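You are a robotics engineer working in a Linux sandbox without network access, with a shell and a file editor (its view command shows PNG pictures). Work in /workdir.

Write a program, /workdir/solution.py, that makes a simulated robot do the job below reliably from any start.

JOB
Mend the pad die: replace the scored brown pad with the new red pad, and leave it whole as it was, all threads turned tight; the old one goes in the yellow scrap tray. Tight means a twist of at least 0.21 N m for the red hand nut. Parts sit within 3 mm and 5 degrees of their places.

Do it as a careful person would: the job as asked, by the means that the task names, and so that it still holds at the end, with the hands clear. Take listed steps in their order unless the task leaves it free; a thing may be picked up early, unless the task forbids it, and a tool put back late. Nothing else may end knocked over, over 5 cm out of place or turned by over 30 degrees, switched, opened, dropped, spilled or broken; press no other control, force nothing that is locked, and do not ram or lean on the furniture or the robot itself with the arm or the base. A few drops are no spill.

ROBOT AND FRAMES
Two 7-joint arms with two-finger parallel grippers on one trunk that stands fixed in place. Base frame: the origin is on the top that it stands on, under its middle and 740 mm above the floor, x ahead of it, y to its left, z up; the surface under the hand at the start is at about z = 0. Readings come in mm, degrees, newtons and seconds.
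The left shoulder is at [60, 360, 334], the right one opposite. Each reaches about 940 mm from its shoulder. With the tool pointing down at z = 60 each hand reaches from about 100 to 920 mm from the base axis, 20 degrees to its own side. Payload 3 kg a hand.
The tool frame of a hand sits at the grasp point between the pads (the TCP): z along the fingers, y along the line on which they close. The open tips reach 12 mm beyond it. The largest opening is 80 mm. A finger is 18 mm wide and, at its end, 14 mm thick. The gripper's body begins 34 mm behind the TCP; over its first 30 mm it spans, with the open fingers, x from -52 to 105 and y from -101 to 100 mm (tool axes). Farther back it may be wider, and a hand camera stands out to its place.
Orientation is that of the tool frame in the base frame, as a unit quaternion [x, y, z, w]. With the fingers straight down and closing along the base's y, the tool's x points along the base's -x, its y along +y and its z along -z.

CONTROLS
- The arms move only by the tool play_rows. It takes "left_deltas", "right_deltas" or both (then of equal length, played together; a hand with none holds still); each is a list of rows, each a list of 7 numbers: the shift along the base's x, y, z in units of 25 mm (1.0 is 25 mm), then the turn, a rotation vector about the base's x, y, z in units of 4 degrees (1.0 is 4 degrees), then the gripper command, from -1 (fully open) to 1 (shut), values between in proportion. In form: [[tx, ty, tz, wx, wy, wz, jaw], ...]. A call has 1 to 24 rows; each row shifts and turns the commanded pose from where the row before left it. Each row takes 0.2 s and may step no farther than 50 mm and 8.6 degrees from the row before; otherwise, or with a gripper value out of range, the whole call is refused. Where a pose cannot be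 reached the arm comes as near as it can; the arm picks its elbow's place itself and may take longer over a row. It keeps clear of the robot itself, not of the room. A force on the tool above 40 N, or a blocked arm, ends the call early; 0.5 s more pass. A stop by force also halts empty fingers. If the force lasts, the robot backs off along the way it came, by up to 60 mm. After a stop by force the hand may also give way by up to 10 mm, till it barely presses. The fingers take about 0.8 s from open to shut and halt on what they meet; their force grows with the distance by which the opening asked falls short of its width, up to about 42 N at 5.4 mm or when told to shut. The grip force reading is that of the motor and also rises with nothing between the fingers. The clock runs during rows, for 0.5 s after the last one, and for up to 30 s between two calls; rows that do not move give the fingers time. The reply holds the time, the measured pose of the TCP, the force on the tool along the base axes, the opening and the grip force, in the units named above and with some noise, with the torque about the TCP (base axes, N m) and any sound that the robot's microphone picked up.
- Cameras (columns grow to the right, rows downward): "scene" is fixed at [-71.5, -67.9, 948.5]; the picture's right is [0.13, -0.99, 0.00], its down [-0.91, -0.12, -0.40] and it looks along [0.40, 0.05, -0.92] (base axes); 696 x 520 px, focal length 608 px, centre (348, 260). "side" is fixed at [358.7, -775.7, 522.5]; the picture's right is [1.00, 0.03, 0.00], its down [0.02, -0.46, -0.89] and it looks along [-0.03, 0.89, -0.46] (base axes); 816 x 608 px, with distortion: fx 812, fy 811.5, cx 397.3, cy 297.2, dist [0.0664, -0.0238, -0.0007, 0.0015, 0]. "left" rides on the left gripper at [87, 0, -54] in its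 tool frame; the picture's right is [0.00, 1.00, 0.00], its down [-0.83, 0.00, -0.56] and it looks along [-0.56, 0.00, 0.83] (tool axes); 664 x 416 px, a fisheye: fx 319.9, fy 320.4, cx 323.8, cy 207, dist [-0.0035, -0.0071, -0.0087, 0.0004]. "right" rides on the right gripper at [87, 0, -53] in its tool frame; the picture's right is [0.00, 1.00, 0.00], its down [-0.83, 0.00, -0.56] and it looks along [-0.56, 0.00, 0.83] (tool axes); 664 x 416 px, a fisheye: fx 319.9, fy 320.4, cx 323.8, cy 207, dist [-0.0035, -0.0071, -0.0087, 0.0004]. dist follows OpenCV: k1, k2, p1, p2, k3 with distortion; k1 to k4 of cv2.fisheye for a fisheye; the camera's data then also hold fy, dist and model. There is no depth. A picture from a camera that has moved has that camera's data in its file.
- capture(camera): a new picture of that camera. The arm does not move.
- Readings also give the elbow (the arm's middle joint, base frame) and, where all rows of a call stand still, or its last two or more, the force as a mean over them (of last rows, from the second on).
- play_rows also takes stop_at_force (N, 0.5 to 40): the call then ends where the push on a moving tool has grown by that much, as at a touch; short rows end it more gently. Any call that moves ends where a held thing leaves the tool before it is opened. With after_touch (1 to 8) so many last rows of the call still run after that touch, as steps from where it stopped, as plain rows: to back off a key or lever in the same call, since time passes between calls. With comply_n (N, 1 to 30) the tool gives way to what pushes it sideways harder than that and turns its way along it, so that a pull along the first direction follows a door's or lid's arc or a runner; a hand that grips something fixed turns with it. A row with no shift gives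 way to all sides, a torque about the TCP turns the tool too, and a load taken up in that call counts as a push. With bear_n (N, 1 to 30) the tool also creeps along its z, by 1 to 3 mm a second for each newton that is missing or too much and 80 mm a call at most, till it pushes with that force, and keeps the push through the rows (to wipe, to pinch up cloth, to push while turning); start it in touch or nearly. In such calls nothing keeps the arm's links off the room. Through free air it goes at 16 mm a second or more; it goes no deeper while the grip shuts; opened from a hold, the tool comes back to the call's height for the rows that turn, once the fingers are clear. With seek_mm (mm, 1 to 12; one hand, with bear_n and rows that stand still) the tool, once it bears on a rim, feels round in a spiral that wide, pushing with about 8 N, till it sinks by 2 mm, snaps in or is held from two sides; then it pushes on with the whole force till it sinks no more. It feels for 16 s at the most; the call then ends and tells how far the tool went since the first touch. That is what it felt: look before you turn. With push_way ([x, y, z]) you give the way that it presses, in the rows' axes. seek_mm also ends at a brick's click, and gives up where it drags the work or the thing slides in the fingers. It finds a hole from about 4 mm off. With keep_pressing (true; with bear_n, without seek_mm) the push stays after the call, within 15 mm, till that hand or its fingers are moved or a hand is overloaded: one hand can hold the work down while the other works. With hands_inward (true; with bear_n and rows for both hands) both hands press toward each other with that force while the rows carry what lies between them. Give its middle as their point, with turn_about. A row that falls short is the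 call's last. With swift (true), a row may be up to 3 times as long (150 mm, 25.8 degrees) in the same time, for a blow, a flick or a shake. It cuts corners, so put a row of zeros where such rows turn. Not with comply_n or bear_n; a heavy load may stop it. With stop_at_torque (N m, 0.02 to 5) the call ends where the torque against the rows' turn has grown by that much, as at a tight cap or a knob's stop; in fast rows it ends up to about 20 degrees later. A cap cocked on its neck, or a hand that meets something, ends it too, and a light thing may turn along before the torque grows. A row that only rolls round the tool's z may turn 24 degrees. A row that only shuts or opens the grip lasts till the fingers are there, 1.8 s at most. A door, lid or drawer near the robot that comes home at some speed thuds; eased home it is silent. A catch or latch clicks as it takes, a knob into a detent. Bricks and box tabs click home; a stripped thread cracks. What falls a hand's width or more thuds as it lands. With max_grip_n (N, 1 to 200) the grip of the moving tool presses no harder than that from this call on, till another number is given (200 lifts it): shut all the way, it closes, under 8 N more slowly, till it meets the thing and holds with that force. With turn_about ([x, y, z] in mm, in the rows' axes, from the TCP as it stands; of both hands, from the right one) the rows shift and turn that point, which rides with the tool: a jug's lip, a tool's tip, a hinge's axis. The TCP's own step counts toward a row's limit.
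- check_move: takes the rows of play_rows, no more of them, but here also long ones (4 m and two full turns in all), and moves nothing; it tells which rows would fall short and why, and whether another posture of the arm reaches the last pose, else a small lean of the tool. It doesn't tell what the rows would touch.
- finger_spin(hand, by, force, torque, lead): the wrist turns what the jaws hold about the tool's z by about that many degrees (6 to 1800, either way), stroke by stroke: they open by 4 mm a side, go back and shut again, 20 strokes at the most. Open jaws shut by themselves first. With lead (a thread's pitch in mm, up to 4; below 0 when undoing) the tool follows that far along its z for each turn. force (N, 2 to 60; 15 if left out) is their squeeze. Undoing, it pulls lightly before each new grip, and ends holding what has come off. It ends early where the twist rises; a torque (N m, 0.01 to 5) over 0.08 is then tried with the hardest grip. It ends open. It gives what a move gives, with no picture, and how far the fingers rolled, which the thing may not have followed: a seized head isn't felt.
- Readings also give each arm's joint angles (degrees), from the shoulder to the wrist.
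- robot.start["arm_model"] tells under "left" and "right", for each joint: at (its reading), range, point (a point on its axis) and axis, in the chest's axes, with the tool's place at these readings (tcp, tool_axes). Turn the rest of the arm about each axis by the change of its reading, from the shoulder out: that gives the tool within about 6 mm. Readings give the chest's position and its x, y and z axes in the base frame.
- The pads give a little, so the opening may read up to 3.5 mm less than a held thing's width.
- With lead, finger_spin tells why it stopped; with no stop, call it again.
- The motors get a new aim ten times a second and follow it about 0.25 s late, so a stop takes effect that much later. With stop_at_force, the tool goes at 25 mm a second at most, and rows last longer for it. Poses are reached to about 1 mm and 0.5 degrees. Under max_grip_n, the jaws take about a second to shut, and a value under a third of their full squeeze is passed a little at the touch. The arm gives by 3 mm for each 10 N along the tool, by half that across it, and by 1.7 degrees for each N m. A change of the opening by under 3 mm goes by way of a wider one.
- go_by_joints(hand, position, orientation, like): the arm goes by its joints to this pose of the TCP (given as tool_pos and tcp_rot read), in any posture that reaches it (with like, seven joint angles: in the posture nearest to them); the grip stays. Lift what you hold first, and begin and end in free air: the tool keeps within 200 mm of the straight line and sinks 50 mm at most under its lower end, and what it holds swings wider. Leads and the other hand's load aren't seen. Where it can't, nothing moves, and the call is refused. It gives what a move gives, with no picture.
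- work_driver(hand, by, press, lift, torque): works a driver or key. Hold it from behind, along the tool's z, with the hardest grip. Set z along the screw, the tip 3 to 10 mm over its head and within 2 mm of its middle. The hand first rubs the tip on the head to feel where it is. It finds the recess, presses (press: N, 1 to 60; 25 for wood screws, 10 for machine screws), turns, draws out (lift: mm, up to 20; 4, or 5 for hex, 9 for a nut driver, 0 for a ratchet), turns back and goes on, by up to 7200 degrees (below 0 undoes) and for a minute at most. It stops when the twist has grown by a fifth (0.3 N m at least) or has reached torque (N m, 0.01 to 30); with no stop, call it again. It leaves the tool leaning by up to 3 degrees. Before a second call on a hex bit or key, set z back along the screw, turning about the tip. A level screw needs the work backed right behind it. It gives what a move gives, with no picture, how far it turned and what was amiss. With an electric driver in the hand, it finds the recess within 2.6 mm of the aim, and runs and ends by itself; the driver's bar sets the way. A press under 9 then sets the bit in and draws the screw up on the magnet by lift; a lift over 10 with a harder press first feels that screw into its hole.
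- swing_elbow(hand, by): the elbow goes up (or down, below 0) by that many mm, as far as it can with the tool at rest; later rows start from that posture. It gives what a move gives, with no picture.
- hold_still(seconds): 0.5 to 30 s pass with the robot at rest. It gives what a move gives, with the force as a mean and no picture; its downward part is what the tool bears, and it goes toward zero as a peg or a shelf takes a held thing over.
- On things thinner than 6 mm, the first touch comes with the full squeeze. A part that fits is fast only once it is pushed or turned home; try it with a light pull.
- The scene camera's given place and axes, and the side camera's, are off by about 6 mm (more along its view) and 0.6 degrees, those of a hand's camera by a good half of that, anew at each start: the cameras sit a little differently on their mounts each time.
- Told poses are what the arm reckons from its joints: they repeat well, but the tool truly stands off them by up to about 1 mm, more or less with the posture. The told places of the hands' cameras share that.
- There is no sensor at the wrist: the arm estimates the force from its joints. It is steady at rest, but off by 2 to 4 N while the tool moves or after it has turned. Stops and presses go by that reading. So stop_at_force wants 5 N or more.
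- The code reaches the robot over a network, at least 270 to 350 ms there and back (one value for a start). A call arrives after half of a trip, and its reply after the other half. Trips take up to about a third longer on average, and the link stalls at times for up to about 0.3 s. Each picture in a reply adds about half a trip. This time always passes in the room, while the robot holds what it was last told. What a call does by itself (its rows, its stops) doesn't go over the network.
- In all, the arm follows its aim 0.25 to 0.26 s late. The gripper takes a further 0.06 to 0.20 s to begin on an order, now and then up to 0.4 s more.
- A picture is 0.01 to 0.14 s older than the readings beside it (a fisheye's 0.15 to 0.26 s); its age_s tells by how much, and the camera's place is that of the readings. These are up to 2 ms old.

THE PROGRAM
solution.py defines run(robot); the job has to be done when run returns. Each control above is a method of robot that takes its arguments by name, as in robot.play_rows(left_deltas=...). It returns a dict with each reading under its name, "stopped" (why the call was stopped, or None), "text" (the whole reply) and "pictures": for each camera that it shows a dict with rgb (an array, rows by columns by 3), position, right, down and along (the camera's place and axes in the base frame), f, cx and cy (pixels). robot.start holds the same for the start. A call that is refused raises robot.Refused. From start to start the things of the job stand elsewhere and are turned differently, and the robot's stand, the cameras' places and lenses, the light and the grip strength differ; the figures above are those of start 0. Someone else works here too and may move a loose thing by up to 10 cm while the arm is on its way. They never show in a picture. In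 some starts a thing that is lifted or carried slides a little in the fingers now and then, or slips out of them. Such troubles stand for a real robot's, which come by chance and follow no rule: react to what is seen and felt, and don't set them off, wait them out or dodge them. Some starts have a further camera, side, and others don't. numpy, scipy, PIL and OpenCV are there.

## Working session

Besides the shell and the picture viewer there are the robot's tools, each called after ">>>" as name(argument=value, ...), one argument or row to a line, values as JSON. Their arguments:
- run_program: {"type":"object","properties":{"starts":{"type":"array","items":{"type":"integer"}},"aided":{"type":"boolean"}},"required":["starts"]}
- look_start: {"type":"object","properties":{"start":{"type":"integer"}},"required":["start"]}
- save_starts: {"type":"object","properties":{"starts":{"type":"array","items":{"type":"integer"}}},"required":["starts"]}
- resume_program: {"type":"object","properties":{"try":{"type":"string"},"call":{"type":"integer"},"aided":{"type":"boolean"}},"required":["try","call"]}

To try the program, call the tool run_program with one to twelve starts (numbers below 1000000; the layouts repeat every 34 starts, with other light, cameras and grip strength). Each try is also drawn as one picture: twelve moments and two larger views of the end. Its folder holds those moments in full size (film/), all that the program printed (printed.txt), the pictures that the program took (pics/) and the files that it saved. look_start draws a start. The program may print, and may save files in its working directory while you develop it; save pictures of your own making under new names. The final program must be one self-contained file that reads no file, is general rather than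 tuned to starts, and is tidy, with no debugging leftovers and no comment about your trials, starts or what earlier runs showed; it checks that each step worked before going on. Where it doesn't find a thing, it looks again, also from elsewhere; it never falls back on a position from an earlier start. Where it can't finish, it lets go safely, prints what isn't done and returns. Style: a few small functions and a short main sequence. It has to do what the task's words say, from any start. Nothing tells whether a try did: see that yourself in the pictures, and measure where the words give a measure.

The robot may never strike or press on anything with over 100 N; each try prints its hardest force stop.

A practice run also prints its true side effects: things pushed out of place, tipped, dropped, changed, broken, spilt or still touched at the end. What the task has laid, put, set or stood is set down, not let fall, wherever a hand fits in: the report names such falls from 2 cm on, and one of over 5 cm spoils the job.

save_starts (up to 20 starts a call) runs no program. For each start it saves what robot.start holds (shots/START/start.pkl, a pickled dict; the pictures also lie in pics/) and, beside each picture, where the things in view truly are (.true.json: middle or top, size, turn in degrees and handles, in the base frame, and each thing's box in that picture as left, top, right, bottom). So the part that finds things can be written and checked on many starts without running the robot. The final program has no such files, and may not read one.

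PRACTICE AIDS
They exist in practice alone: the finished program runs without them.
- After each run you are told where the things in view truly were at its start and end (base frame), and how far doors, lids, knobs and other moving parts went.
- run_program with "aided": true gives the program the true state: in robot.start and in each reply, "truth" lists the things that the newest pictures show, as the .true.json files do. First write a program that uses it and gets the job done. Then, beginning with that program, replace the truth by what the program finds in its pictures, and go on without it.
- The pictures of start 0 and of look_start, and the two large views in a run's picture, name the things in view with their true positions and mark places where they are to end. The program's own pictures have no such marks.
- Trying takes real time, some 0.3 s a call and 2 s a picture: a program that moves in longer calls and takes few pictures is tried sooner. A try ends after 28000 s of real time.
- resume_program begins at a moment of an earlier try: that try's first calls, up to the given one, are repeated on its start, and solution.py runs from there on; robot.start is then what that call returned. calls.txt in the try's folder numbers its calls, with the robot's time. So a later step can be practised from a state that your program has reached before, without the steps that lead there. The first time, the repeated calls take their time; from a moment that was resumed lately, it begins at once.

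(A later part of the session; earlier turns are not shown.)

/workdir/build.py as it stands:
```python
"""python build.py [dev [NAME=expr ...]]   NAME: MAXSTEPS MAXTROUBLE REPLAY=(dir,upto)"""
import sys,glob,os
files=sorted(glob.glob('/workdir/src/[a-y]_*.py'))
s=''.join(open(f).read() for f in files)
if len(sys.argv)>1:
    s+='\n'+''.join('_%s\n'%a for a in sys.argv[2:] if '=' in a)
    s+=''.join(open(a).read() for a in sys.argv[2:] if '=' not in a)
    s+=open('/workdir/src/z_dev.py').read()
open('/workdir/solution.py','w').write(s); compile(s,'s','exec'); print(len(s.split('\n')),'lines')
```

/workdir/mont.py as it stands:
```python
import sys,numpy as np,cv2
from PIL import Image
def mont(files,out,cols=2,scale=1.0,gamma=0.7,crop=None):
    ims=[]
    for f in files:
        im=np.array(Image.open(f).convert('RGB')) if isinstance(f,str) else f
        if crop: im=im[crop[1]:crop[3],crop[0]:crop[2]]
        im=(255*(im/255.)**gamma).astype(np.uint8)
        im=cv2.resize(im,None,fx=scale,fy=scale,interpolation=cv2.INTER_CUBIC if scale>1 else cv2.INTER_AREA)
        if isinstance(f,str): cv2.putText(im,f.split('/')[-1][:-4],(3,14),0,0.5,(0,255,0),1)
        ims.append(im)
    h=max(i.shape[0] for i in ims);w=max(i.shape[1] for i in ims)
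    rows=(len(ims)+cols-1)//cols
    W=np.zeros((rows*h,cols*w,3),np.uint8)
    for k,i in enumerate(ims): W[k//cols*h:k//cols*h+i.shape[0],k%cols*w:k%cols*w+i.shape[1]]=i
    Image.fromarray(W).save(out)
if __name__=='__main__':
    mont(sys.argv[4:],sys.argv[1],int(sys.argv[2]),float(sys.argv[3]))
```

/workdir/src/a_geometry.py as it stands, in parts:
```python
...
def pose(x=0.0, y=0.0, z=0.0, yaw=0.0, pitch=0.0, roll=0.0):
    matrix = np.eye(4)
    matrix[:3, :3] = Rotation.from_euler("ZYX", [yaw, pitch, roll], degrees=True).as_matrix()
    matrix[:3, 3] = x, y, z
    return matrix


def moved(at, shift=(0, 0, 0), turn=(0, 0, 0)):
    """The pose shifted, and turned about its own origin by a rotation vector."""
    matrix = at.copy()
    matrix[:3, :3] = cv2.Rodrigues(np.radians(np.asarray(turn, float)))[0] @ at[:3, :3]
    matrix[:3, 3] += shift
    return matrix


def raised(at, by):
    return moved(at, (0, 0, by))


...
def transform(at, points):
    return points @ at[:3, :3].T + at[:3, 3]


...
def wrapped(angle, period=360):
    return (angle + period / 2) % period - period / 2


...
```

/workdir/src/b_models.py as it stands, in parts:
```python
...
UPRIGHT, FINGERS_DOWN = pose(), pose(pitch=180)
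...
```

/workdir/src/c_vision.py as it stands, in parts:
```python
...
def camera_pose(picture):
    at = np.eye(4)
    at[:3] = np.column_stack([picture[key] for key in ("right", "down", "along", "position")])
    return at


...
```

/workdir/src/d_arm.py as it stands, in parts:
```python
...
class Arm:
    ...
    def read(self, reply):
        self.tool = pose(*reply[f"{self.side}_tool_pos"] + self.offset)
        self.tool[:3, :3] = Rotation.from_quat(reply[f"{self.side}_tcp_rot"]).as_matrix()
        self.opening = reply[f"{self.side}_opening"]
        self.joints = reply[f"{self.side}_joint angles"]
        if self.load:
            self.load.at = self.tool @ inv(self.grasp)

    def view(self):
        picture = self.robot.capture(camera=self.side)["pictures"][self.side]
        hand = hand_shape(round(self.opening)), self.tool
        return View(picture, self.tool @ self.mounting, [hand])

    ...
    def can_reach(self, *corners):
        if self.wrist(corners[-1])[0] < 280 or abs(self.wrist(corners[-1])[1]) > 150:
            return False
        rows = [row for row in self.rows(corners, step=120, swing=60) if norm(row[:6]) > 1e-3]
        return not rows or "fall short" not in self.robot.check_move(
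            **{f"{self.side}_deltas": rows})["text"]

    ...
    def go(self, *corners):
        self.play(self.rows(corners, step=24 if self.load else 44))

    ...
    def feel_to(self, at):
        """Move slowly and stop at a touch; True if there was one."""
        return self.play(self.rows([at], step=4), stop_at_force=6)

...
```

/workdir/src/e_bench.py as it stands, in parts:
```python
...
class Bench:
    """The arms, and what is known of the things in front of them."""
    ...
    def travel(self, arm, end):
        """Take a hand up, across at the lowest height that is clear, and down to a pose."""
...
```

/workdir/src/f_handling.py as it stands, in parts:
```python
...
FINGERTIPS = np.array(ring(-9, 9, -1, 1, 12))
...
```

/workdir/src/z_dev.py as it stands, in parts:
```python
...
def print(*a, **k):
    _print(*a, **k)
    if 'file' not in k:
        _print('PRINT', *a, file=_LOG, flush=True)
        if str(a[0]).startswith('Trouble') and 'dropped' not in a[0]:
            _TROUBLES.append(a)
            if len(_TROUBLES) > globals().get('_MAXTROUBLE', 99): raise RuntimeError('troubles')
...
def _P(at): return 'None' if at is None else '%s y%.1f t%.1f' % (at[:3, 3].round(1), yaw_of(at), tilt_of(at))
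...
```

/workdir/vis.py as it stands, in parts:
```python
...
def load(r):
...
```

```bash
cd /workdir; cp -r src src_022; for d in runs/022_start1{03,12,13,14}; do grep -A6 'TWIST before' $d/log.txt | grep -e TWIST -e finger | sed -e 's/ e \[.*q \[[^]]*\]//' | cut -c1-420; done | head -18; grep -h seated runs/022*/log.txt | sed -e 's/\[[ 0-9.-]*\] y[^ ]* t[^ ]*//' | sort | cut -c1-120
```

```text
TWIST before [([280.0, 241.0, 7.0], 1.0), ([255.0, -146.0, 59.0], -25.0)]
333 t780 finger l 0 {'by': 360, 'force': 25, 'torque': 0.24, 'lead': 1.25} [ 254.4 -145.6   66.3] [-40.5  -0.1  -0.1] o 45.6 F [ 0 -1 -1] ['fingers rolled: 1.0', 'strokes: 2', 'stopped: the twist at the wrist rose to the torque asked for']
TWIST before [([255.0, 26.0, 59.0], -23.0), ([255.0, -146.0, 59.0], -26.0)]
393 t939 finger r 0 {'by': 360, 'force': 25, 'torque': 0.24, 'lead': 1.25} [254.5  25.5  66.3] [-162.2    0.1    0. ] o 44.7 F [-1  0 -2] ['fingers rolled: 1.0', 'strokes: 2', 'stopped: the twist at the wrist rose to the torque asked for']
TWIST before [([280.0, 301.0, 7.0], 46.0), ([255.0, -146.0, 59.0], 65.0)]
287 t690 finger l 0 {'by': 360, 'force': 25, 'torque': 0.24, 'lead': 1.25} [ 255.  -145.9   65.5] [-40.2   0.4  -0. ] o 45.8 F [-4 -1  1] ['head pan, tilt: [-6.4, 56.0]', 'fingers rolled: 8.0', 'strokes: 2', 'stopped: the twist at the wrist rose to the torque asked for']
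TWIST before [([255.0, 26.0, 59.0], -25.0), ([255.0, -146.0, 59.0], 65.0)]
348 t849 finger r 0 {'by': 360, 'force': 25, 'torque': 0.24, 'lead': 1.25} [254.6  26.1  66.4] [-164.3    0.2    0. ] o 44.4 F [ 0 -1  0] ['head pan, tilt: [-6.4, 56.0]', 'fingers rolled: 1.0', 'strokes: 2', 'stopped: the twist at the wrist rose to the torque asked for']
TWIST before [([190.0, 150.0, 7.0], 0.0), ([355.0, -46.0, 59.0], 121.0)]
291 t665 finger l 0 {'by': 360, 'force': 25, 'torque': 0.24, 'lead': 1.25} [355.4 -45.9  66.2] [-17.5  -0.1   0. ] o 44.7 F [-4  2 -1] ['fingers rolled: 2.0', 'strokes: 2', 'stopped: the twist at the wrist rose to the torque asked for']
TWIST before [([355.0, 126.0, 59.0], -119.0), ([355.0, -46.0, 59.0], 117.0)]
354 t825 finger r 0 {'by': 360, 'force': 25, 'torque': 0.24, 'lead': 1.25} [353.8 126.6  66.2] [-167.1    0.    -0.1] o 44.7 F [ 1  0 -1] ['fingers rolled: 1.0', 'strokes: 2', 'stopped: the twist at the wrist rose to the torque asked for']
TWIST before [([250.0, 151.0, 7.0], -1.0), ([355.0, -96.0, 59.0], 69.0)]
288 t652 finger l 0 {'by': 360, 'force': 25, 'torque': 0.24, 'lead': 1.25} [354.6 -96.6  66.5] [-14.8   0.3  -0. ] o 45.0 F [-2  0  0] ['fingers rolled: 1.0', 'strokes: 2', 'stopped: the twist at the wrist rose to the torque asked for']
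TWIST before [([355.0, 76.0, 59.0], -113.0), ([355.0, -96.0, 59.0], 67.0)]
348 t814 finger r 0 {'by': 360, 'force': 25, 'torque': 0.24, 'lead': 1.25} [354.   76.5  65.6] [171.4  -0.2   0. ] o 45.6 F [-2  1 -1] ['fingers rolled: 18.0', 'strokes: 2', 'stopped: the twist at the wrist rose to the torque asked for']
      seated keeper plate  ov ['0.92', '0.90', '0.87']  ERR [-0.   1.3  0. ] y0.1 truetilt 0
      seated keeper plate  ov ['0.93', '0.90', '0.88']  ERR [0.8 0.2 0. ] y-0.0 truetilt 0
      seated keeper plate  ov ['0.93', '0.92', '0.88']  ERR [-0.  -1.1  0. ] y-0.0 truetilt 0
      seated keeper plate  ov ['0.93', '0.92', '0.89']  ERR [ 0.1 -1.   0. ] y-0.0 truetilt 0
      seated keeper plate  ov ['0.94', '0.91', '0.89']  ERR [ 0.3  0.1 -0. ] y0.0 truetilt 0
      seated keeper plate  ov ['0.94', '0.92', '0.86']  ERR [ 0.   0.1 -0. ] y-0.1 truetilt 0
      seated keeper plate  ov ['0.94', '0.92', '0.87']  ERR [-0.  0.  0.] y-0.1 truetilt 0
      seated keeper plate  ov ['0.95', '0.90', '0.88']  ERR [-0.1  0.3 -0. ] y0.0 truetilt 0
      seated keeper plate  ov ['0.95', '0.92', '0.87']  ERR [0.7 0.2 0. ] y0.2 truetilt 0
      seated keeper plate  ov ['0.95', '0.93', '0.89']  ERR [ 0.5 -1.6  0. ] y-0.3 truetilt 0
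      seated left nut  ov ['0.87', '0.87', '0.80']  ERR [ 0.2  0.1 -0. ] y-20.1 truetilt 0
      seated left nut  ov ['0.88', '0.88', '0.80']  ERR [ 0.9 -0.6  0. ] y-22.3 truetilt 0
      seated left nut  ov ['0.89', '0.85', '0.78']  ERR [0.1 0.  0. ] y-22.1 truetilt 0
      seated left nut  ov ['0.89', '0.87', '0.79']  ERR [ 0.2  0.1 -0. ] y-22.0 truetilt 0
      seated left nut  ov ['0.89', '0.88', '0.81']  ERR [ 0.  -0.1  0. ] y22.0 truetilt 0
      seated left nut  ov ['0.90', '0.86', '0.78']  ERR [-0.1  0.3 -0. ] y-16.0 truetilt 0
      seated left nut  ov ['0.90', '0.88', '0.81']  ERR [0.4 0.2 0. ] y-16.8 truetilt 0
      seated left nut  ov ['0.90', '0.89', '0.81']  ERR [-0.1  0.3  0. ] y-18.9 truetilt 0
      seated left nut  ov ['0.91', '0.87', '0.79']  ERR [-0.2  0.2  0. ] y-21.0 truetilt 0
      seated left nut  ov ['0.96', '0.90', '0.80']  ERR [ 0.1 -0.   0. ] y5.0 truetilt 0
      seated red pad  ov ['0.99', '0.97', '0.95']  ERR [ 0.   0.1 -0. ] y-0.1 truetilt 0
      seated red pad  ov ['1.00', '0.97', '0.95']  ERR [-0.   0.3  0. ] y0.1 truetilt 0
      seated red pad  ov ['1.00', '0.98', '0.95']  ERR [-0.  -0.1  0. ] y-0.0 truetilt 0
      seated red pad  ov ['1.00', '0.98', '0.95']  ERR [0.7 0.2 0. ] y0.2 truetilt 0
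      seated red pad  ov ['1.00', '0.98', '0.96']  ERR [ 0.1 -0.   0. ] y-0.0 truetilt 0
      seated red pad  ov ['1.00', '0.98', '0.96']  ERR [-0.1  0.3 -0. ] y0.0 truetilt 0
      seated red pad  ov ['1.00', '0.98', '0.96']  ERR [-0.2  0.2  0. ] y-0.0 truetilt 0
      seated red pad  ov ['1.00', '0.98', '0.97']  ERR [ 0.3  0.1 -0. ] y0.0 truetilt 0
      seated red pad  ov ['1.00', '0.98', '0.97']  ERR [ 0.5 -0.6  0. ] y-0.3 truetilt 0
      seated red pad  ov ['1.00', '0.98', '0.97']  ERR [-0.  0.  0.] y-0.1 truetilt 0
      seated right nut  ov ['0.82', '0.80', '0.74']  ERR [0.1 0.3 0. ] y-21.9 truetilt 0
      seated right nut  ov ['0.83', '0.82', '0.76']  ERR [ 0.1 -0.6  0. ] y20.7 truetilt 0
      seated right nut  ov ['0.84', '0.80', '0.72']  ERR [-0.   0.3 -0. ] y14.0 truetilt 0
      seated right nut  ov ['0.84', '0.82', '0.75']  ERR [ 0.1 -0.   0. ] y-18.0 truetilt 0
      seated right nut  ov ['0.85', '0.82', '0.74']  ERR [0.9 0.2 0. ] y21.2 truetilt 0
      seated right nut  ov ['0.86', '0.83', '0.75']  ERR [-0.1 -0.1  0. ] y-20.0 truetilt 0
      seated right nut  ov ['0.87', '0.82', '0.75']  ERR [-0.2  0.1 -0. ] y-20.1 truetilt 0
      seated right nut  ov ['0.88', '0.84', '0.76']  ERR [-0.2  0.   0. ] y-20.1 truetilt 0
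      seated right nut  ov ['0.92', '0.89', '0.81']  ERR [ 0.3  0.1 -0. ] y-20.0 truetilt 0
      seated right nut  ov ['0.92', '0.89', '0.83']  ERR [-0.2  0.2  0. ] y-21.0 truetilt 0
```

```bash
cd /workdir && for r in 022_start118 022_start134; do grep -e 'left the' -e 'hunt' runs/$r/log.txt | sed -e 's/ e \[.*q \[[^]]*\]//'| cut -c1-230; done; grep -n 'red pad' runs/022_start111/log.txt | cut -c1-150 | head -20; n=$(grep -n '===== install' runs/022_start111/log.txt | cut -d: -f1); tail -n +$n runs/022_start111/log.txt | head -50 | cut -c1-220
```

```text
204 t448 play_r l 17  [308.4  -3.5 118. ] [-65.8  -0.4  -0.2] o 0.0 F [-1  0 -2] ['stopped in row 11 (left hand): the held thing left the tool; the commanded pose is now the measured one']
PRINT Trouble: the red pad left the fingers.
      hunt red pad [250.4 -74.5  20. ] y138.9 t0.0 ERR [0.4 0.5 0. ] y-0.1 truetilt 0 (11.2s)
253 t549 play_r r 10 {'stop_at_force': 20} [219.4 120.1  53.8] [90.2 -0.3 -0.5] o 0.0 F [ 1 -1  0] ['stopped in row 10 (right hand): the held thing left the tool; the commanded pose is now the measured one']
PRINT Trouble: the keeper plate left the fingers.
      hunt keeper plate [219.7 120.1   5. ] y91.2 t0.0 ERR [-0.3  0.1  0. ] y0.2 truetilt 0 (2.0s)
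238 t541 play_r r 18  [310.1 154.3  99.4] [151.6  -0.2  -0.2] o 0.0 F [ 0  0 -1] ['stopped in row 9 (right hand): the held thing left the tool; the commanded pose is now the measured one']
PRINT Trouble: the keeper plate left the fingers.
      hunt keeper plate [280.1 211.1   5. ] y0.3 t0.0 ERR [1.1 0.1 0. ] y0.3 truetilt 0 (2.2s)
36:      seen_at red pad [ 234.3 -253.5   20. ] y80.1 t0.0 ov 0.94 ERR [0.3 0.5 0. ] y0.1 truetilt 0 (0.2s)
52:      seen_at red pad [ 234.3 -253.5   20. ] y80.4 t0.0 ov 0.95 ERR [0.3 0.5 0. ] y0.4 truetilt 0 (0.1s)
122:      seen_at red pad [ 234.3 -253.5   20. ] y80.1 t0.0 ov 0.95 ERR [0.3 0.5 0. ] y0.1 truetilt 0 (0.1s)
192:      seen_at red pad [ 234.4 -253.4   20. ] y80.1 t0.0 ov 0.95 ERR [0.4 0.6 0. ] y0.1 truetilt 0 (0.1s)
227:      seen_at red pad [ 234.3 -253.5   20. ] y80.0 t0.0 ov 0.95 ERR [0.3 0.5 0. ] y0.0 truetilt 0 (0.1s)
258:===== install ['red pad', '']
264:      seen_at red pad [ 234.3 -253.5   20. ] y80.2 t0.0 ov 0.95 ERR [0.3 0.5 0. ] y0.2 truetilt 0 (0.1s)
271:      choose red pad left approach [ 0.  0. 13.] y180.0 t0.0 o42 goal [354.3  -9.6  48. ] y90.0 t0.0 (0.0s)
275:      seen_at red pad [ 191.9 -333.    20. ] y79.3 t0.0 ov 0.94 ERR [-1.1  1.   0. ] y0.3 truetilt 0 (0.3s)
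290:PRINT Trouble: no hand has a clear way with the red pad.
294:      seen_at red pad [ 192.2 -332.7   20. ] y79.2 t0.0 ov 0.93 ERR [-0.8  1.3  0. ] y0.2 truetilt 0 (0.1s)
310:PRINT Trouble: no hand has a clear way with the red pad.
314:      seen_at red pad [ 192.3 -332.7   20. ] y79.2 t0.0 ov 0.93 ERR [-0.7  1.3  0. ] y0.2 truetilt 0 (0.1s)
330:PRINT Trouble: no hand has a clear way with the red pad.
334:      seen_at red pad [ 192.3 -332.6   20. ] y79.3 t0.0 ov 0.94 ERR [-0.7  1.4  0. ] y0.3 truetilt 0 (0.1s)
350:PRINT Trouble: no hand has a clear way with the red pad.
354:      seen_at red pad [ 192.2 -332.8   20. ] y79.2 t0.0 ov 0.93 ERR [-0.8  1.2  0. ] y0.2 truetilt 0 (0.1s)
370:PRINT Trouble: no hand has a clear way with the red pad.
===== install ['red pad', '']
194 t445 play_r r 17  [331.6 110.  329.7] [105.4  -0.2  -0.3] o 41.6 F [-1  0 -1] e [  98 -292] q [ 47  -1  13 120   0  61 -46] 
195 t448 go_by_ r 0  [ 510.4 -359.2  500. ] [ 0.1  0.  -0.1] o 41.6 F [0 1 4] e [  33 -360] q [  0 -19   0 115   0  85   0] 
196 capture scene
      search_leaflet 0.35 [495.3 145.3   0. ] y-9.0 t0.0 (0.7s)
      seen_at scrap tray [311.4 162.   15. ] y17.8 t0.0 ov 0.92 (0.1s)
      seen_at red pad [ 234.3 -253.5   20. ] y80.2 t0.0 ov 0.95 ERR [0.3 0.5 0. ] y0.2 truetilt 0 (0.1s)
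      seen_at left nut [159.6 119.2   7. ] y-89.2 t0.0 ov 0.86 ERR [-0.4  0.2  0. ] y-0.2 truetilt 0 (0.1s)
      seen_at right nut [ 341.1 -210.1    7. ] y131.3 t0.0 ov 0.84 ERR [0.1 0.9 0. ] y-3.7 truetilt 0 (0.2s)
      seen_at brown pad [309.7 162.   24. ] y18.7 t0.0 ov 0.99 ERR [-1.3  0.   0. ] y0.7 truetilt 0 (0.1s)
      seen_at keeper plate [ 130.1 -121.6    5. ] y-90.0 t0.0 ov 0.87 ERR [ 0.1 -0.6  0. ] y0.0 truetilt 0 (0.1s)
197 check ['left'] every row is in reach
198 check ['left'] every row is in reach
      choose red pad left approach [ 0.  0. 13.] y180.0 t0.0 o42 goal [354.3  -9.6  48. ] y90.0 t0.0 (0.0s)
199 t454 go_by_ l 0  [ 329.8 -110.   330.1] [-105.1    0.1   -0.2] o 67.7 F [1 0 0] e [ 99 291] q [ 51  -1   9 120   0  61 -45] 
200 t458 play_r l 12  [ 234.2 -253.2   92.9] [-99.7  -0.1   0.2] o 41.6 F [ 1  0 -1] e [156 132] q [ 63  35  11 107 -11  39 -19] 
201 capture left
      seen_at red pad [ 191.9 -333.    20. ] y79.3 t0.0 ov 0.94 ERR [-1.1  1.   0. ] y0.3 truetilt 0 (0.3s)
      choose None (0.2s)
202 t462 play_r l 12  [ 329.9 -110.1  330.2] [-105.3   -0.3    0. ] o 41.6 F [ 0  0 -1] e [ 98 292] q [ 47  -1  13 120   0  61 -46] 
203 t465 go_by_ l 0  [510.  360.5 499.8] [ 0.1 -0.   0.1] o 41.6 F [ 1  3 -2] e [ 32 360] q [  0 -20   0 115   0  85   0] 
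      choose None (0.2s)
204 check ['left'] left hand would fall short: row 10, 11 (row 10: the arm would meet the robot's body; short by 20.0 mm and 2.0 degrees; no clear posture reaches the last pose from here)
205 check ['left'] left hand would fall short: row 9, 10 (row 9: the arm would meet the robot's body; short by 18.0 mm and 2.0 degrees; no clear posture reaches the last pose from here; it does with the tool turned by [
206 check ['left'] left hand would fall short: row 10, 11 (row 10: the arm would meet the robot's body; short by 12.0 mm and 2.0 degrees; no clear posture reaches the last pose from here; it does with the tool turned by
207 check ['left'] left hand would fall short: row 10, 11 (row 10: the arm would meet the robot's body; short by 5.0 mm and 1.0 degrees; no clear posture reaches the last pose from here; it does with the tool turned by 
208 check ['left'] left hand would fall short: row 10, 11 (row 10: the arm would meet the robot's body; short by 8.0 mm and 1.0 degrees; no clear posture reaches the last pose from here)
209 check ['left'] left hand would fall short: row 10, 11 (row 10: the arm would meet the robot's body; short by 5.0 mm and 0.0 degrees; no clear posture reaches the last pose from here; it does with the tool turned by 
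      choose None (10.1s)
      choose None (0.7s)
      choose None (0.3s)
      choose None (0.3s)
PRINT Trouble: no hand has a clear way with the red pad.
210 capture scene
      search_leaflet 0.36 [494.5 140.3   0. ] y-9.0 t0.0 (0.8s)
      seen_at scrap tray [311.2 161.9  15. ] y17.8 t0.0 ov 0.92 (0.1s)
      seen_at red pad [ 192.2 -332.7   20. ] y79.2 t0.0 ov 0.93 ERR [-0.8  1.3  0. ] y0.2 truetilt 0 (0.1s)
      seen_at left nut [159.6 119.2   7. ] y-89.4 t0.0 ov 0.84 ERR [-0.4  0.2  0. ] y-0.4 truetilt 0 (0.2s)
      seen_at right nut [ 341.  -210.1    7. ] y131.3 t0.0 ov 0.84 ERR [0.  0.9 0. ] y-3.7 truetilt 0 (0.2s)
      seen_at brown pad [309.4 161.8  24. ] y18.4 t0.0 ov 0.99 ERR [-1.6 -0.2  0. ] y0.4 truetilt 0 (0.1s)
      seen_at keeper plate [ 130.  -121.6    5. ] y-89.9 t0.0 ov 0.87 ERR [ 0.  -0.6  0. ] y0.1 truetilt 0 (0.1s)
      choose None (0.2s)
211 check ['left'] left hand would fall short: row 10, 11 (row 10: the arm would meet the robot's body; short by 20.0 mm and 2.0 degrees; no clear posture reaches the last pose from here)
212 check ['left'] left hand would fall short: row 9, 10 (row 9: the arm would meet the robot's body; short by 18.0 mm and 2.0 degrees; no clear posture reaches the last pose from here; it does with the tool turned by [
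213 check ['left'] left hand would fall short: row 10, 11 (row 10: the arm would meet the robot's body; short by 12.0 mm and 2.0 degrees; no clear posture reaches the last pose from here; it does with the tool turned by
214 check ['left'] left hand would fall short: row 10, 11 (row 10: the arm would meet the robot's body; short by 5.0 mm and 1.0 degrees; no clear posture reaches the last pose from here; it does with the tool turned by 
215 check ['left'] left hand would fall short: row 10, 11 (row 10: the arm would meet the robot's body; short by 8.0 mm and 1.0 degrees; no clear posture reaches the last pose from here)
216 check ['left'] left hand would fall short: row 10, 11 (row 10: the arm would meet the robot's body; short by 5.0 mm and 0.0 degrees; no clear posture reaches the last pose from here; it does with the tool turned by 
      choose None (10.3s)
      choose None (0.7s)
```

```bash
cd /workdir && rm -f pics/a.png; python mont.py pics/a.png 2 1.3 $(ls runs/022_start111/pics/*scene.png | tail -1) $(ls runs/022_start106/pics/*scene.png | tail -1)
```

```text
(no output)
```

View /workdir/pics/a.png

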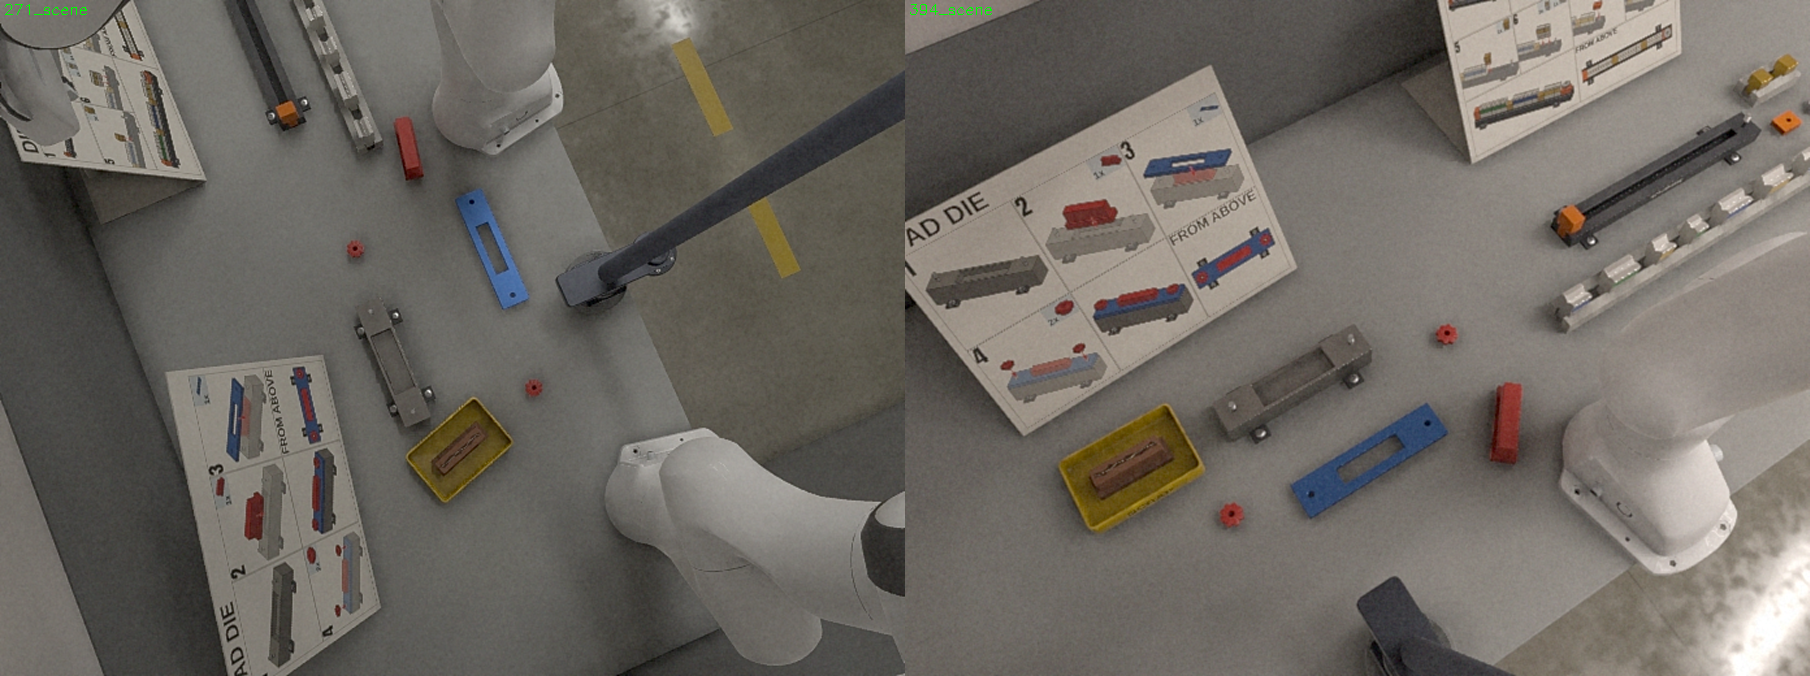

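```bash
cd /workdir && n=$(grep -n '===== install' runs/022_start106/log.txt | cut -d: -f1); tail -n +$n runs/022_start106/log.txt | head -56 | sed -e 's/left hand would fall short//' -e "s/the arm would meet the robot's body/BODY/" -e 's/no clear posture reaches the last pose from here/NONE/' | cut -c1-170; grep -n -e 'choose red' runs/019_start38/log.txt runs/020_start38/log.txt | cut -c1-200; cat > t_base.py <<'E'
import pickle
s=pickle.load(open('shots/4/start.pkl','rb')); print(s['arm_model']['right'])
E
python t_base.py; for k in 38 106; do :; done; python - <<'E'
import pickle,glob
for f in sorted(glob.glob('/workdir/runs/02[12]*/calls.pkl')):
    s=pickle.load(open(f,'rb'))[0][2]; print(f.split('/')[-2],s['arm_model']['right']['point'][0],s['arm_model']['left']['point'][0],s['chest position'],end=' | ')
E
```

```text
===== install ['red pad', '']
192 t436 play_r r 11  [330.9 109.6 329.6] [105.2   0.1   0.1] o 41.8 F [ 0  2 -1] e [  99 -291] q [ 50  -1  10 120   0  61 -45] 
193 t438 go_by_ r 0  [ 509.8 -360.   499.9] [ 0.1 -0.   0.2] o 41.8 F [-5  0  0] e [  32 -360] q [  0 -20   0 115   0  85   0] 
194 capture scene
      search_leaflet 0.40 [498.4  55.5   0. ] y4.0 t0.0 (0.6s)
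      seen_at scrap tray [366.6 165.8  15. ] y89.5 t0.0 ov 0.92 (0.1s)
      seen_at red pad [ 163.4 -262.4   20. ] y137.8 t0.0 ov 0.95 ERR [-2.6 -2.4  0. ] y-0.2 truetilt 0 (0.1s)
      seen_at left nut [248.8  91.4   7. ] y-89.1 t0.0 ov 0.93 ERR [-1.2  1.4  0. ] y-0.1 truetilt 0 (0.1s)
      seen_at right nut [ 309.  -271.8    7. ] y-135.8 t0.0 ov 0.90 ERR [-1.  -2.8  0. ] y-0.8 truetilt 0 (0.1s)
      seen_at brown pad [366.9 167.2  24. ] y-90.2 t0.0 ov 0.96 ERR [-0.1  1.2  0. ] y-0.2 truetilt 0 (0.0s)
      seen_at keeper plate [219.  -90.2   5. ] y-90.1 t0.0 ov 0.94 ERR [-1.  -0.2  0. ] y-0.1 truetilt 0 (0.1s)
      choose None (0.4s)
195 check ['left'] : row 9, 10 (row 9: the arm would meet the other arm; short by 18.0 mm and 4.0 degrees; NONE; it does with the tool turned by [-14
196 check ['left'] : row 9, 10 (row 9: the arm would meet the other arm; short by 11.0 mm and 2.0 degrees; NONE; it does with the tool turned by [-14
197 check ['left'] : row 9, 10 (row 9: the arm would meet the other arm; short by 22.0 mm and 0.0 degrees; NONE; it does with the tool turned by [-14
198 check ['left'] : row 9, 10 (row 9: BODY; short by 6.0 mm and 0.0 degrees; NONE; it does with the tool turned by [-
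199 check ['left'] : row 9, 10 (row 9: BODY; short by 9.0 mm and 2.0 degrees; NONE; it does with the tool turned by [-
200 check ['left'] : row 10 (row 10: BODY; short by 43.0 mm and 0.0 degrees; NONE; it does with the tool turned by [-1
201 check ['left'] : row 9, 10 (row 9: BODY; short by 6.0 mm and 1.0 degrees; NONE; it does with the tool turned by [-
202 check ['left'] : row 9, 10 (row 9: the arm would meet the other arm; short by 12.0 mm and 0.0 degrees; NONE; it does with the tool turned by [-29
203 check ['left'] : row 9, 10 (row 9: BODY; short by 5.0 mm and 0.0 degrees; NONE; it does with the tool turned by [-
204 check ['left'] : row 10 (row 10: BODY; short by 40.0 mm and 0.0 degrees; another posture of the arm reaches the last pose)
205 check ['left'] : row 10 (row 10: BODY; short by 35.0 mm and 0.0 degrees; another posture of the arm reaches the last pose)
206 check ['left'] : row 9, 10 (row 9: BODY; short by 5.0 mm and 1.0 degrees; NONE; it does with the tool turned by [-
207 check ['left'] : row 10 (row 10: BODY; short by 39.0 mm and 0.0 degrees; NONE; it does with the tool turned by [-1
208 check ['left'] : row 9, 10 (row 9: BODY; short by 11.0 mm and 1.0 degrees; NONE; it does with the tool turned by [
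209 check ['left'] : row 9, 10 (row 9: BODY; short by 8.0 mm and 0.0 degrees; NONE; it does with the tool turned by [-
210 check ['left'] : row 9, 10 (row 9: BODY; short by 7.0 mm and 0.0 degrees; NONE; it does with the tool turned by [-
211 check ['left'] : row 9, 10 (row 9: BODY; short by 7.0 mm and 1.0 degrees; NONE; it does with the tool turned by [-
212 check ['left'] : row 10 (row 10: BODY; short by 61.0 mm and 0.0 degrees; another posture of the arm reaches the last pose)
213 check ['left'] : row 9, 10 (row 9: BODY; short by 6.0 mm and 0.0 degrees; NONE; it does with the tool turned by [-
214 check ['left'] : row 9, 10 (row 9: BODY; short by 3.0 mm and 0.0 degrees; another posture of the arm reaches the last pose)
215 check ['left'] : row 9, 10 (row 9: BODY; short by 9.0 mm and 0.0 degrees; NONE; it does with the tool turned by [-
216 check ['left'] : row 9, 10 (row 9: BODY; short by 10.0 mm and 0.0 degrees; NONE; it does with the tool turned by [
217 check ['left'] : row 9, 10 (row 9: BODY; short by 53.0 mm and 14.0 degrees; NONE; it does with the tool turned by 
218 check ['left'] : row 9, 10 (row 9: BODY; short by 28.0 mm and 2.0 degrees; NONE; it does with the tool turned by [
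219 check ['left'] : row 9, 10 (row 9: BODY; short by 14.0 mm and 1.0 degrees; NONE; it does with the tool turned by [
220 check ['left'] : row 9, 10 (row 9: BODY; short by 15.0 mm and 1.0 degrees; NONE; it does with the tool turned by [
221 check ['left'] : row 9, 10 (row 9: BODY; short by 33.0 mm and 9.0 degrees; NONE; it does with the tool turned by [
222 check ['left'] : row 9, 10 (row 9: BODY; short by 13.0 mm and 0.0 degrees; NONE; it does with the tool turned by [
223 check ['left'] : row 9, 10 (row 9: BODY; short by 10.0 mm and 2.0 degrees; NONE; it does with the tool turned by [
224 check ['left'] : row 9, 10 (row 9: BODY; short by 24.0 mm and 2.0 degrees; NONE; it does with the tool turned by [
225 check ['left'] : row 9, 10 (row 9: BODY; short by 41.0 mm and 11.0 degrees; NONE; it does with the tool turned by 
226 check ['left'] : row 9, 10 (row 9: BODY; short by 11.0 mm and 3.0 degrees; NONE; it does with the tool turned by [
227 check ['left'] : row 9, 10 (row 9: BODY; short by 51.0 mm and 13.0 degrees; NONE; it does with the tool turned by 
228 check ['left'] : row 9, 10 (row 9: BODY; short by 10.0 mm and 3.0 degrees; NONE; it does with the tool turned by [
229 check ['left'] : row 9, 10 (row 9: BODY; short by 14.0 mm and 4.0 degrees; NONE; it does with the tool turned by [
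230 check ['left'] : row 9, 10 (row 9: BODY; short by 28.0 mm and 8.0 degrees; NONE; it does with the tool turned by [
231 check ['left'] : row 9, 10 (row 9: BODY; short by 33.0 mm and 9.0 degrees; NONE; it does with the tool turned by [
232 check ['left'] : row 9, 10 (row 9: BODY; short by 54.0 mm and 14.0 degrees; NONE; it does with the tool turned by 
      choose None (43.0s)
      choose None (1.0s)
      choose None (0.3s)
      choose None (0.3s)
PRINT Trouble: no hand has a clear way with the red pad.
233 capture scene
runs/019_start38/log.txt:254:      choose red pad left grasp [-22.   0.  13.] y45.0 t30.0 goal [ 280. -280.   20.] y-90.2 t0.0 (5.5s)
runs/019_start38/log.txt:261:      choose red pad left grasp [-22.   0.  13.] y45.0 t30.0 goal [ 280. -280.   20.] y-90.2 t0.0 (5.1s)
runs/019_start38/log.txt:272:      choose red pad left grasp [-22.   0.  13.] y0.0 t30.0 goal [ 280. -280.   20.] y-90.2 t0.0 (0.0s)
runs/019_start38/log.txt:276:      choose red pad left grasp [-22.   0.  13.] y0.0 t30.0 goal [ 280. -280.   20.] y-90.2 t0.0 (0.0s)
runs/019_start38/log.txt:280:      choose red pad left grasp [-22.   0.  13.] y0.0 t30.0 goal [ 280. -280.   20.] y-90.2 t0.0 (0.0s)
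runs/019_start38/log.txt:284:      choose red pad left grasp [-22.   0.  13.] y0.0 t30.0 goal [ 280. -280.   20.] y-90.2 t0.0 (0.0s)
{'at': [1.68, -21.22, 0.65, 135.89, 0.15, 65.36, 2.19], 'range': [[-164.0, 164.0], [-99.0, 99.0], [-164.0, 164.0], [6.0, 174.0], [-164.0, 164.0], [-33.0, 179.0], [-209.0, 119.0]], 'point': [[60.0, -360.0, 0.0], [60.0, -360.0, 0.0], [-54.3, -363.3, 294.6], [22.5, -360.2, 324.5], [405.6, -345.2, 239.1], [405.6, -345.2, 239.1], [493.5, -342.0, 132.1]], 'axis': [[0.0, 0.0, 1.0], [-0.0293, 0.9996, 0.0], [-0.3617, -0.0106, 0.9322], [-0.0399, 0.9992, -0.0041], [0.9081, 0.0345, -0.4174], [-0.0388, 0.9992, -0.0017], [-0.0005, -0.0017, -1.0]], 'slides': [False, False, False, False, False, False, False], 'tcp': [493.5, -342.2, 32.1], 'tool_axes': [[-1.0, -0.0006, 0.0005], [-0.0006, 1.0, -0.0017], [-0.0005, -0.0017, -1.0]]}
021_start68 [60.0, -360.0, 0.0] [60.0, 360.0, 0.0] [0.1, -0.1, 334.0] | 021_start69 [60.0, -360.0, 0.0] [60.0, 360.0, 0.0] [-0.0, 0.1, 334.0] | 021_start70 [60.0, -360.0, 0.0] [60.0, 360.0, 0.0] [0.2, 0.1, 334.0] | 021_start71 [60.0, -360.0, 0.0] [60.0, 360.0, 0.0] [0.0, -0.2, 333.8] | 021_start72 [60.0, -360.0, 0.0] [60.0, 360.0, 0.0] [0.1, 0.0, 334.1] | 021_start73 [60.0, -360.0, 0.0] [60.0, 360.0, 0.0] [-0.1, -0.1, 334.2] | 021_start74 [60.0, -360.0, 0.0] [60.0, 360.0, 0.0] [-0.1, 0.1, 333.8] | 021_start75 [60.0, -360.0, 0.0] [60.0, 360.0, 0.0] [-0.0, 0.1, 333.9] | 021_start76 [60.0, -360.0, 0.0] [60.0, 360.0, 0.0] [-0.0, 0.0, 334.0] | 021_start77 [60.0, -360.0, 0.0] [60.0, 360.0, 0.0] [0.0, 0.1, 333.9] | 021_start78 [60.0, -360.0, 0.0] [60.0, 360.0, 0.0] [0.1, -0.2, 334.1] | 021_start79 [60.0, -360.0, 0.0] [60.0, 360.0, 0.0] [-0.1, -0.1, 334.1] | 022_start103 [60.0, -360.0, 0.0] [60.0, 360.0, 0.0] [-0.2, -0.2, 334.2] | 022_start106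 [60.0, -360.0, 0.0] [60.0, 360.0, 0.0] [-0.1, -0.0, 333.9] | 022_start111 [60.0, -360.0, 0.0] [60.0, 360.0, 0.0] [-0.1, 0.0, 333.9] | 022_start112 [60.0, -360.0, 0.0] [60.0, 360.0, 0.0] [-0.1, 0.1, 334.0] | 022_start113 [60.0, -360.0, 0.0] [60.0, 360.0, 0.0] [0.0, -0.0, 334.2] | 022_start114 [60.0, -360.0, 0.0] [60.0, 360.0, 0.0] [0.1, 0.1, 333.8] | 022_start116 [60.0, -360.0, 0.0] [60.0, 360.0, 0.0] [-0.1, 0.0, 334.0] | 022_start118 [60.0, -360.0, 0.0] [60.0, 360.0, 0.0] [-0.0, -0.1, 334.0] | 022_start120 [60.0, -360.0, 0.0] [60.0, 360.0, 0.0] [-0.1, -0.1, 334.0] | 022_start128 [60.0, -360.0, 0.0] [60.0, 360.0, 0.0] [-0.1, -0.0, 334.3] | 022_start133 [60.0, -360.0, 0.0] [60.0, 360.0, 0.0] [0.1, 0.0, 334.1] | 022_start134 [60.0, -360.0, 0.0] [60.0, 360.0, 0.0] [-0.1, 0.1, 334.1] | 
```

```bash
cd /workdir && cat > xb.py <<'E'
def xbench(robot, d, upto=None):
    """a bench as it was in run d at the last vision record before call upto"""
    now = robot.capture(camera='scene'); robot.start = _pk.load(open('/workdir/runs/%s/calls.pkl' % d, 'rb'))[0][2]
    b = Bench(robot); V = [r for r in _pk.load(open('/workdir/runs/%s/vision.pkl' % d, 'rb')) if 'parts' in r and int(r['file'][:3]) <= upto]
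    for a in b.arms:
        r = [r for r in V if a.side in r['file']][-1]
        a.offset = r['tool'][:3, 3] - (camera_pose(r['picture']) @ inv(a.mounting))[:3, 3]
        a.mounting = inv(r['tool']) @ r['camera']; a.read(now); a.jaw = 1 - a.opening / 40
    r = [r for r in V if r['tool'] is None][-1]; b.scene_correction = r['camera'] @ inv(camera_pose(r['picture']))
    r = V[-1]; b.die, b.leaflet = r['die'], r['leaflet']
    for p in b.parts: p.at = r['parts'][p.name]
    _STEP[:] = [0]
    return b
def T(name): return [(t['centre'], t['yaw'], t['tilt']) for t in _TRUTH if name in t['name'] and 'centre' in t]
E
cat > x1.py <<'E'
def run(robot):
    b = xbench(robot, '022_start106', 194); arm = b.arms[0]
    def drag(shift, turn, opening, lean, n, off=0):
        c, yaw, _ = T('new red')[0]
        at = pose(*c, wrapped(yaw + 42, 180) - 42)
        tool = at @ pose(0, off, 20, 90) @ pose(pitch=lean) @ pose(yaw=0) @ FINGERS_DOWN
        low = transform(tool, FINGERTIPS); low = low[low[:, 2] < low[:, 2].min() + 0.1].mean(0)
        tool = moved(tool, tool[:3, 3] - low)
        arm.jaw = 1 - opening / 40
        print('reach', arm.can_reach(raised(tool, 60), tool))
        b.travel(arm, raised(tool, 40)); arm.go(raised(tool, 6)); print(arm.feel_to(raised(tool, -4)), _P(arm.tool @ FINGERS_DOWN), _P(tool @ FINGERS_DOWN))
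        rows = arm.rows([moved(arm.tool, shift, (0, 0, turn))], step=5, swing=3)
        r = robot.play_rows(left_deltas=rows, bear_n=n, push_way=[0, 0, -1]); arm.read(r); print(r['stopped'], r['left_contact_force'], _P(arm.tool @ FINGERS_DOWN))
        arm.go(raised(arm.tool, 60)); arm.view(); print(shift, turn, c, yaw, '->', T('new red'))
    drag((-25, 22, 0), 0, 40, 35, 5)
    drag((25, 30, 0), 0, 40, 35, 5, -4)
    drag((30, 0, 0), 20, 40, 35, 5)
    drag((0, 30, 0), -20, 0, 0, 5)
    drag((20, -20, 0), 30, 0, 0, 3)
E
python build.py dev xb.py x1.py; sed -n 193,197p runs/022_start106/calls.txt | cut -c1-100
```

```text
1446 lines
193 438.1 s go_by_joints
194 438.4 s capture
195 446.6 s check_move
196 447.0 s check_move
197 447.4 s check_move
```

>>> resume_program(
  try="022_start106",
  call=193,
  aided=true,
)

```text
start 106: the program ran to its end; ended at 439 s after 1 calls; force stops 0; side effects: none; picture: runs/023_start106/film.png
truly, at the start (base frame, mm): new red pad middle [166.0, -260.0, 20.0], turned -42.0 degrees; keeper plate middle [355.0, -60.0, 47.0], turned -90.0 degrees; red hand nut middle [355.0, 26.0, 59.0], turned -90.0 degrees; red hand nut middle [355.0, -146.0, 59.0], turned -90.0 degrees; scored brown pad middle [355.0, -60.0, 48.0], turned -90.0 degrees; yellow scrap tray top [365.0, 165.0, 4.0], turned -90.0 degrees; pad die leaflet middle [592.0, 62.0, 133.0], turned -86.0 degrees; yellow scrap tray middle [365.0, 165.0, 15.0], turned -90.0 degrees; blue banded die middle [250.0, -430.0, 32.0], turned -90.0 degrees; green banded die middle [250.0, -506.0, 32.0], turned -90.0 degrees
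truly, at the end (base frame, mm): new red pad middle [166.0, -260.0, 20.0], turned -42.0 degrees; keeper plate middle [220.0, -90.0, 5.0], turned -90.0 degrees; red hand nut middle [250.0, 90.0, 7.0], turned 1.0 degrees; red hand nut middle [310.0, -269.0, 7.0], turned -45.0 degrees; scored brown pad middle [367.0, 166.0, 24.0], turned -90.0 degrees; yellow scrap tray top [365.0, 165.0, 4.0], turned -90.0 degrees
Traceback (most recent call last):
  File "solution.py", line 1441, in run
    try: _run(_Proxy(robot, *globals().get('_REPLAY', ())))
         ~~~~^^^^^^^^^^^^^^^^^^^^^^^^^^^^^^^^^^^^^^^^^^^^^^
  File "solution.py", line 1302, in run
    b = xbench(robot, '022_start106', 194); arm = b.arms[0]
  File "solution.py", line 1294, in xbench
    a.mounting = inv(r['tool']) @ r['camera']; a.read(now); a.jaw = 1 - a.opening / 40
                                               ~~~~~~^^^^^
  File "solution.py", line 571, in read
    self.tool = pose(*reply[f"{self.side}_tool_pos"] + self.offset)
                      ~~~~~^^^^^^^^^^^^^^^^^^^^^^^^^
KeyError: 'left_tool_pos'
```

```bash
cd /workdir && sed -i "s/now = robot.capture(camera='scene');/robot.capture(camera='scene'); now = robot.hold_still(seconds=0.5);/" xb.py && python build.py dev xb.py x1.py
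```

```text
1446 lines
```

>>> resume_program(
  try="022_start106",
  call=193,
  aided=true,
)

```text
start 106: the program ran to its end; ended at 453 s after 7 calls; force stops 0; side effects: none; picture: runs/024_start106/film.png
truly, at the start (base frame, mm): new red pad middle [166.0, -260.0, 20.0], turned -42.0 degrees; keeper plate middle [355.0, -60.0, 47.0], turned -90.0 degrees; red hand nut middle [355.0, 26.0, 59.0], turned -90.0 degrees; red hand nut middle [355.0, -146.0, 59.0], turned -90.0 degrees; scored brown pad middle [355.0, -60.0, 48.0], turned -90.0 degrees; yellow scrap tray top [365.0, 165.0, 4.0], turned -90.0 degrees; pad die leaflet middle [592.0, 62.0, 133.0], turned -86.0 degrees; yellow scrap tray middle [365.0, 165.0, 15.0], turned -90.0 degrees; blue banded die middle [250.0, -430.0, 32.0], turned -90.0 degrees; green banded die middle [250.0, -506.0, 32.0], turned -90.0 degrees
truly, at the end (base frame, mm): new red pad middle [166.0, -260.0, 20.0], turned -42.0 degrees; keeper plate middle [220.0, -90.0, 5.0], turned -90.0 degrees; red hand nut middle [250.0, 90.0, 7.0], turned 1.0 degrees; red hand nut middle [310.0, -269.0, 7.0], turned -45.0 degrees; scored brown pad middle [367.0, 166.0, 24.0], turned -90.0 degrees; yellow scrap tray top [365.0, 165.0, 4.0], turned -90.0 degrees; blue banded die middle [250.0, -430.0, 32.0], turned -90.0 degrees; green banded die middle [250.0, -506.0, 32.0], turned -90.0 degrees; yellow banded die middle [250.0, -580.0, 32.0], turned -90.0 degrees; green banded die middle [250.0, -641.0, 32.0], turned -90.0 degrees; store rail middle [250.0, -680.0, 12.0], turned -90.0 degrees
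reach False
Traceback (most recent call last):
  File "solution.py", line 1441, in run
    try: _run(_Proxy(robot, *globals().get('_REPLAY', ())))
         ~~~~^^^^^^^^^^^^^^^^^^^^^^^^^^^^^^^^^^^^^^^^^^^^^^
  File "solution.py", line 1315, in run
    drag((-25, 22, 0), 0, 40, 35, 5)
    ~~~~^^^^^^^^^^^^^^^^^^^^^^^^^^^^
  File "solution.py", line 1311, in drag
    b.travel(arm, raised(tool, 40)); arm.go(raised(tool, 6)); print(arm.feel_to(raised(tool, -4)), _P(arm.tool @ FINGERS_DOWN), _P(tool @ FINGERS_DOWN))
                                                                    ~~~~~~~~~~~^^^^^^^^^^^^^^^^^^
  File "solution.py", line 668, in feel_to
    return self.play(self.rows([at], step=4), stop_at_force=6)
           ~~~~~~~~~^^^^^^^^^^^^^^^^^^^^^^^^^^^^^^^^^^^^^^^^^^
  File "solution.py", line 647, in play
    raise Trouble(f"the {self.side} arm stopped short: {stopped or 'out of reach'}")
<run_path>.Trouble: the left arm stopped short: out of reach
```

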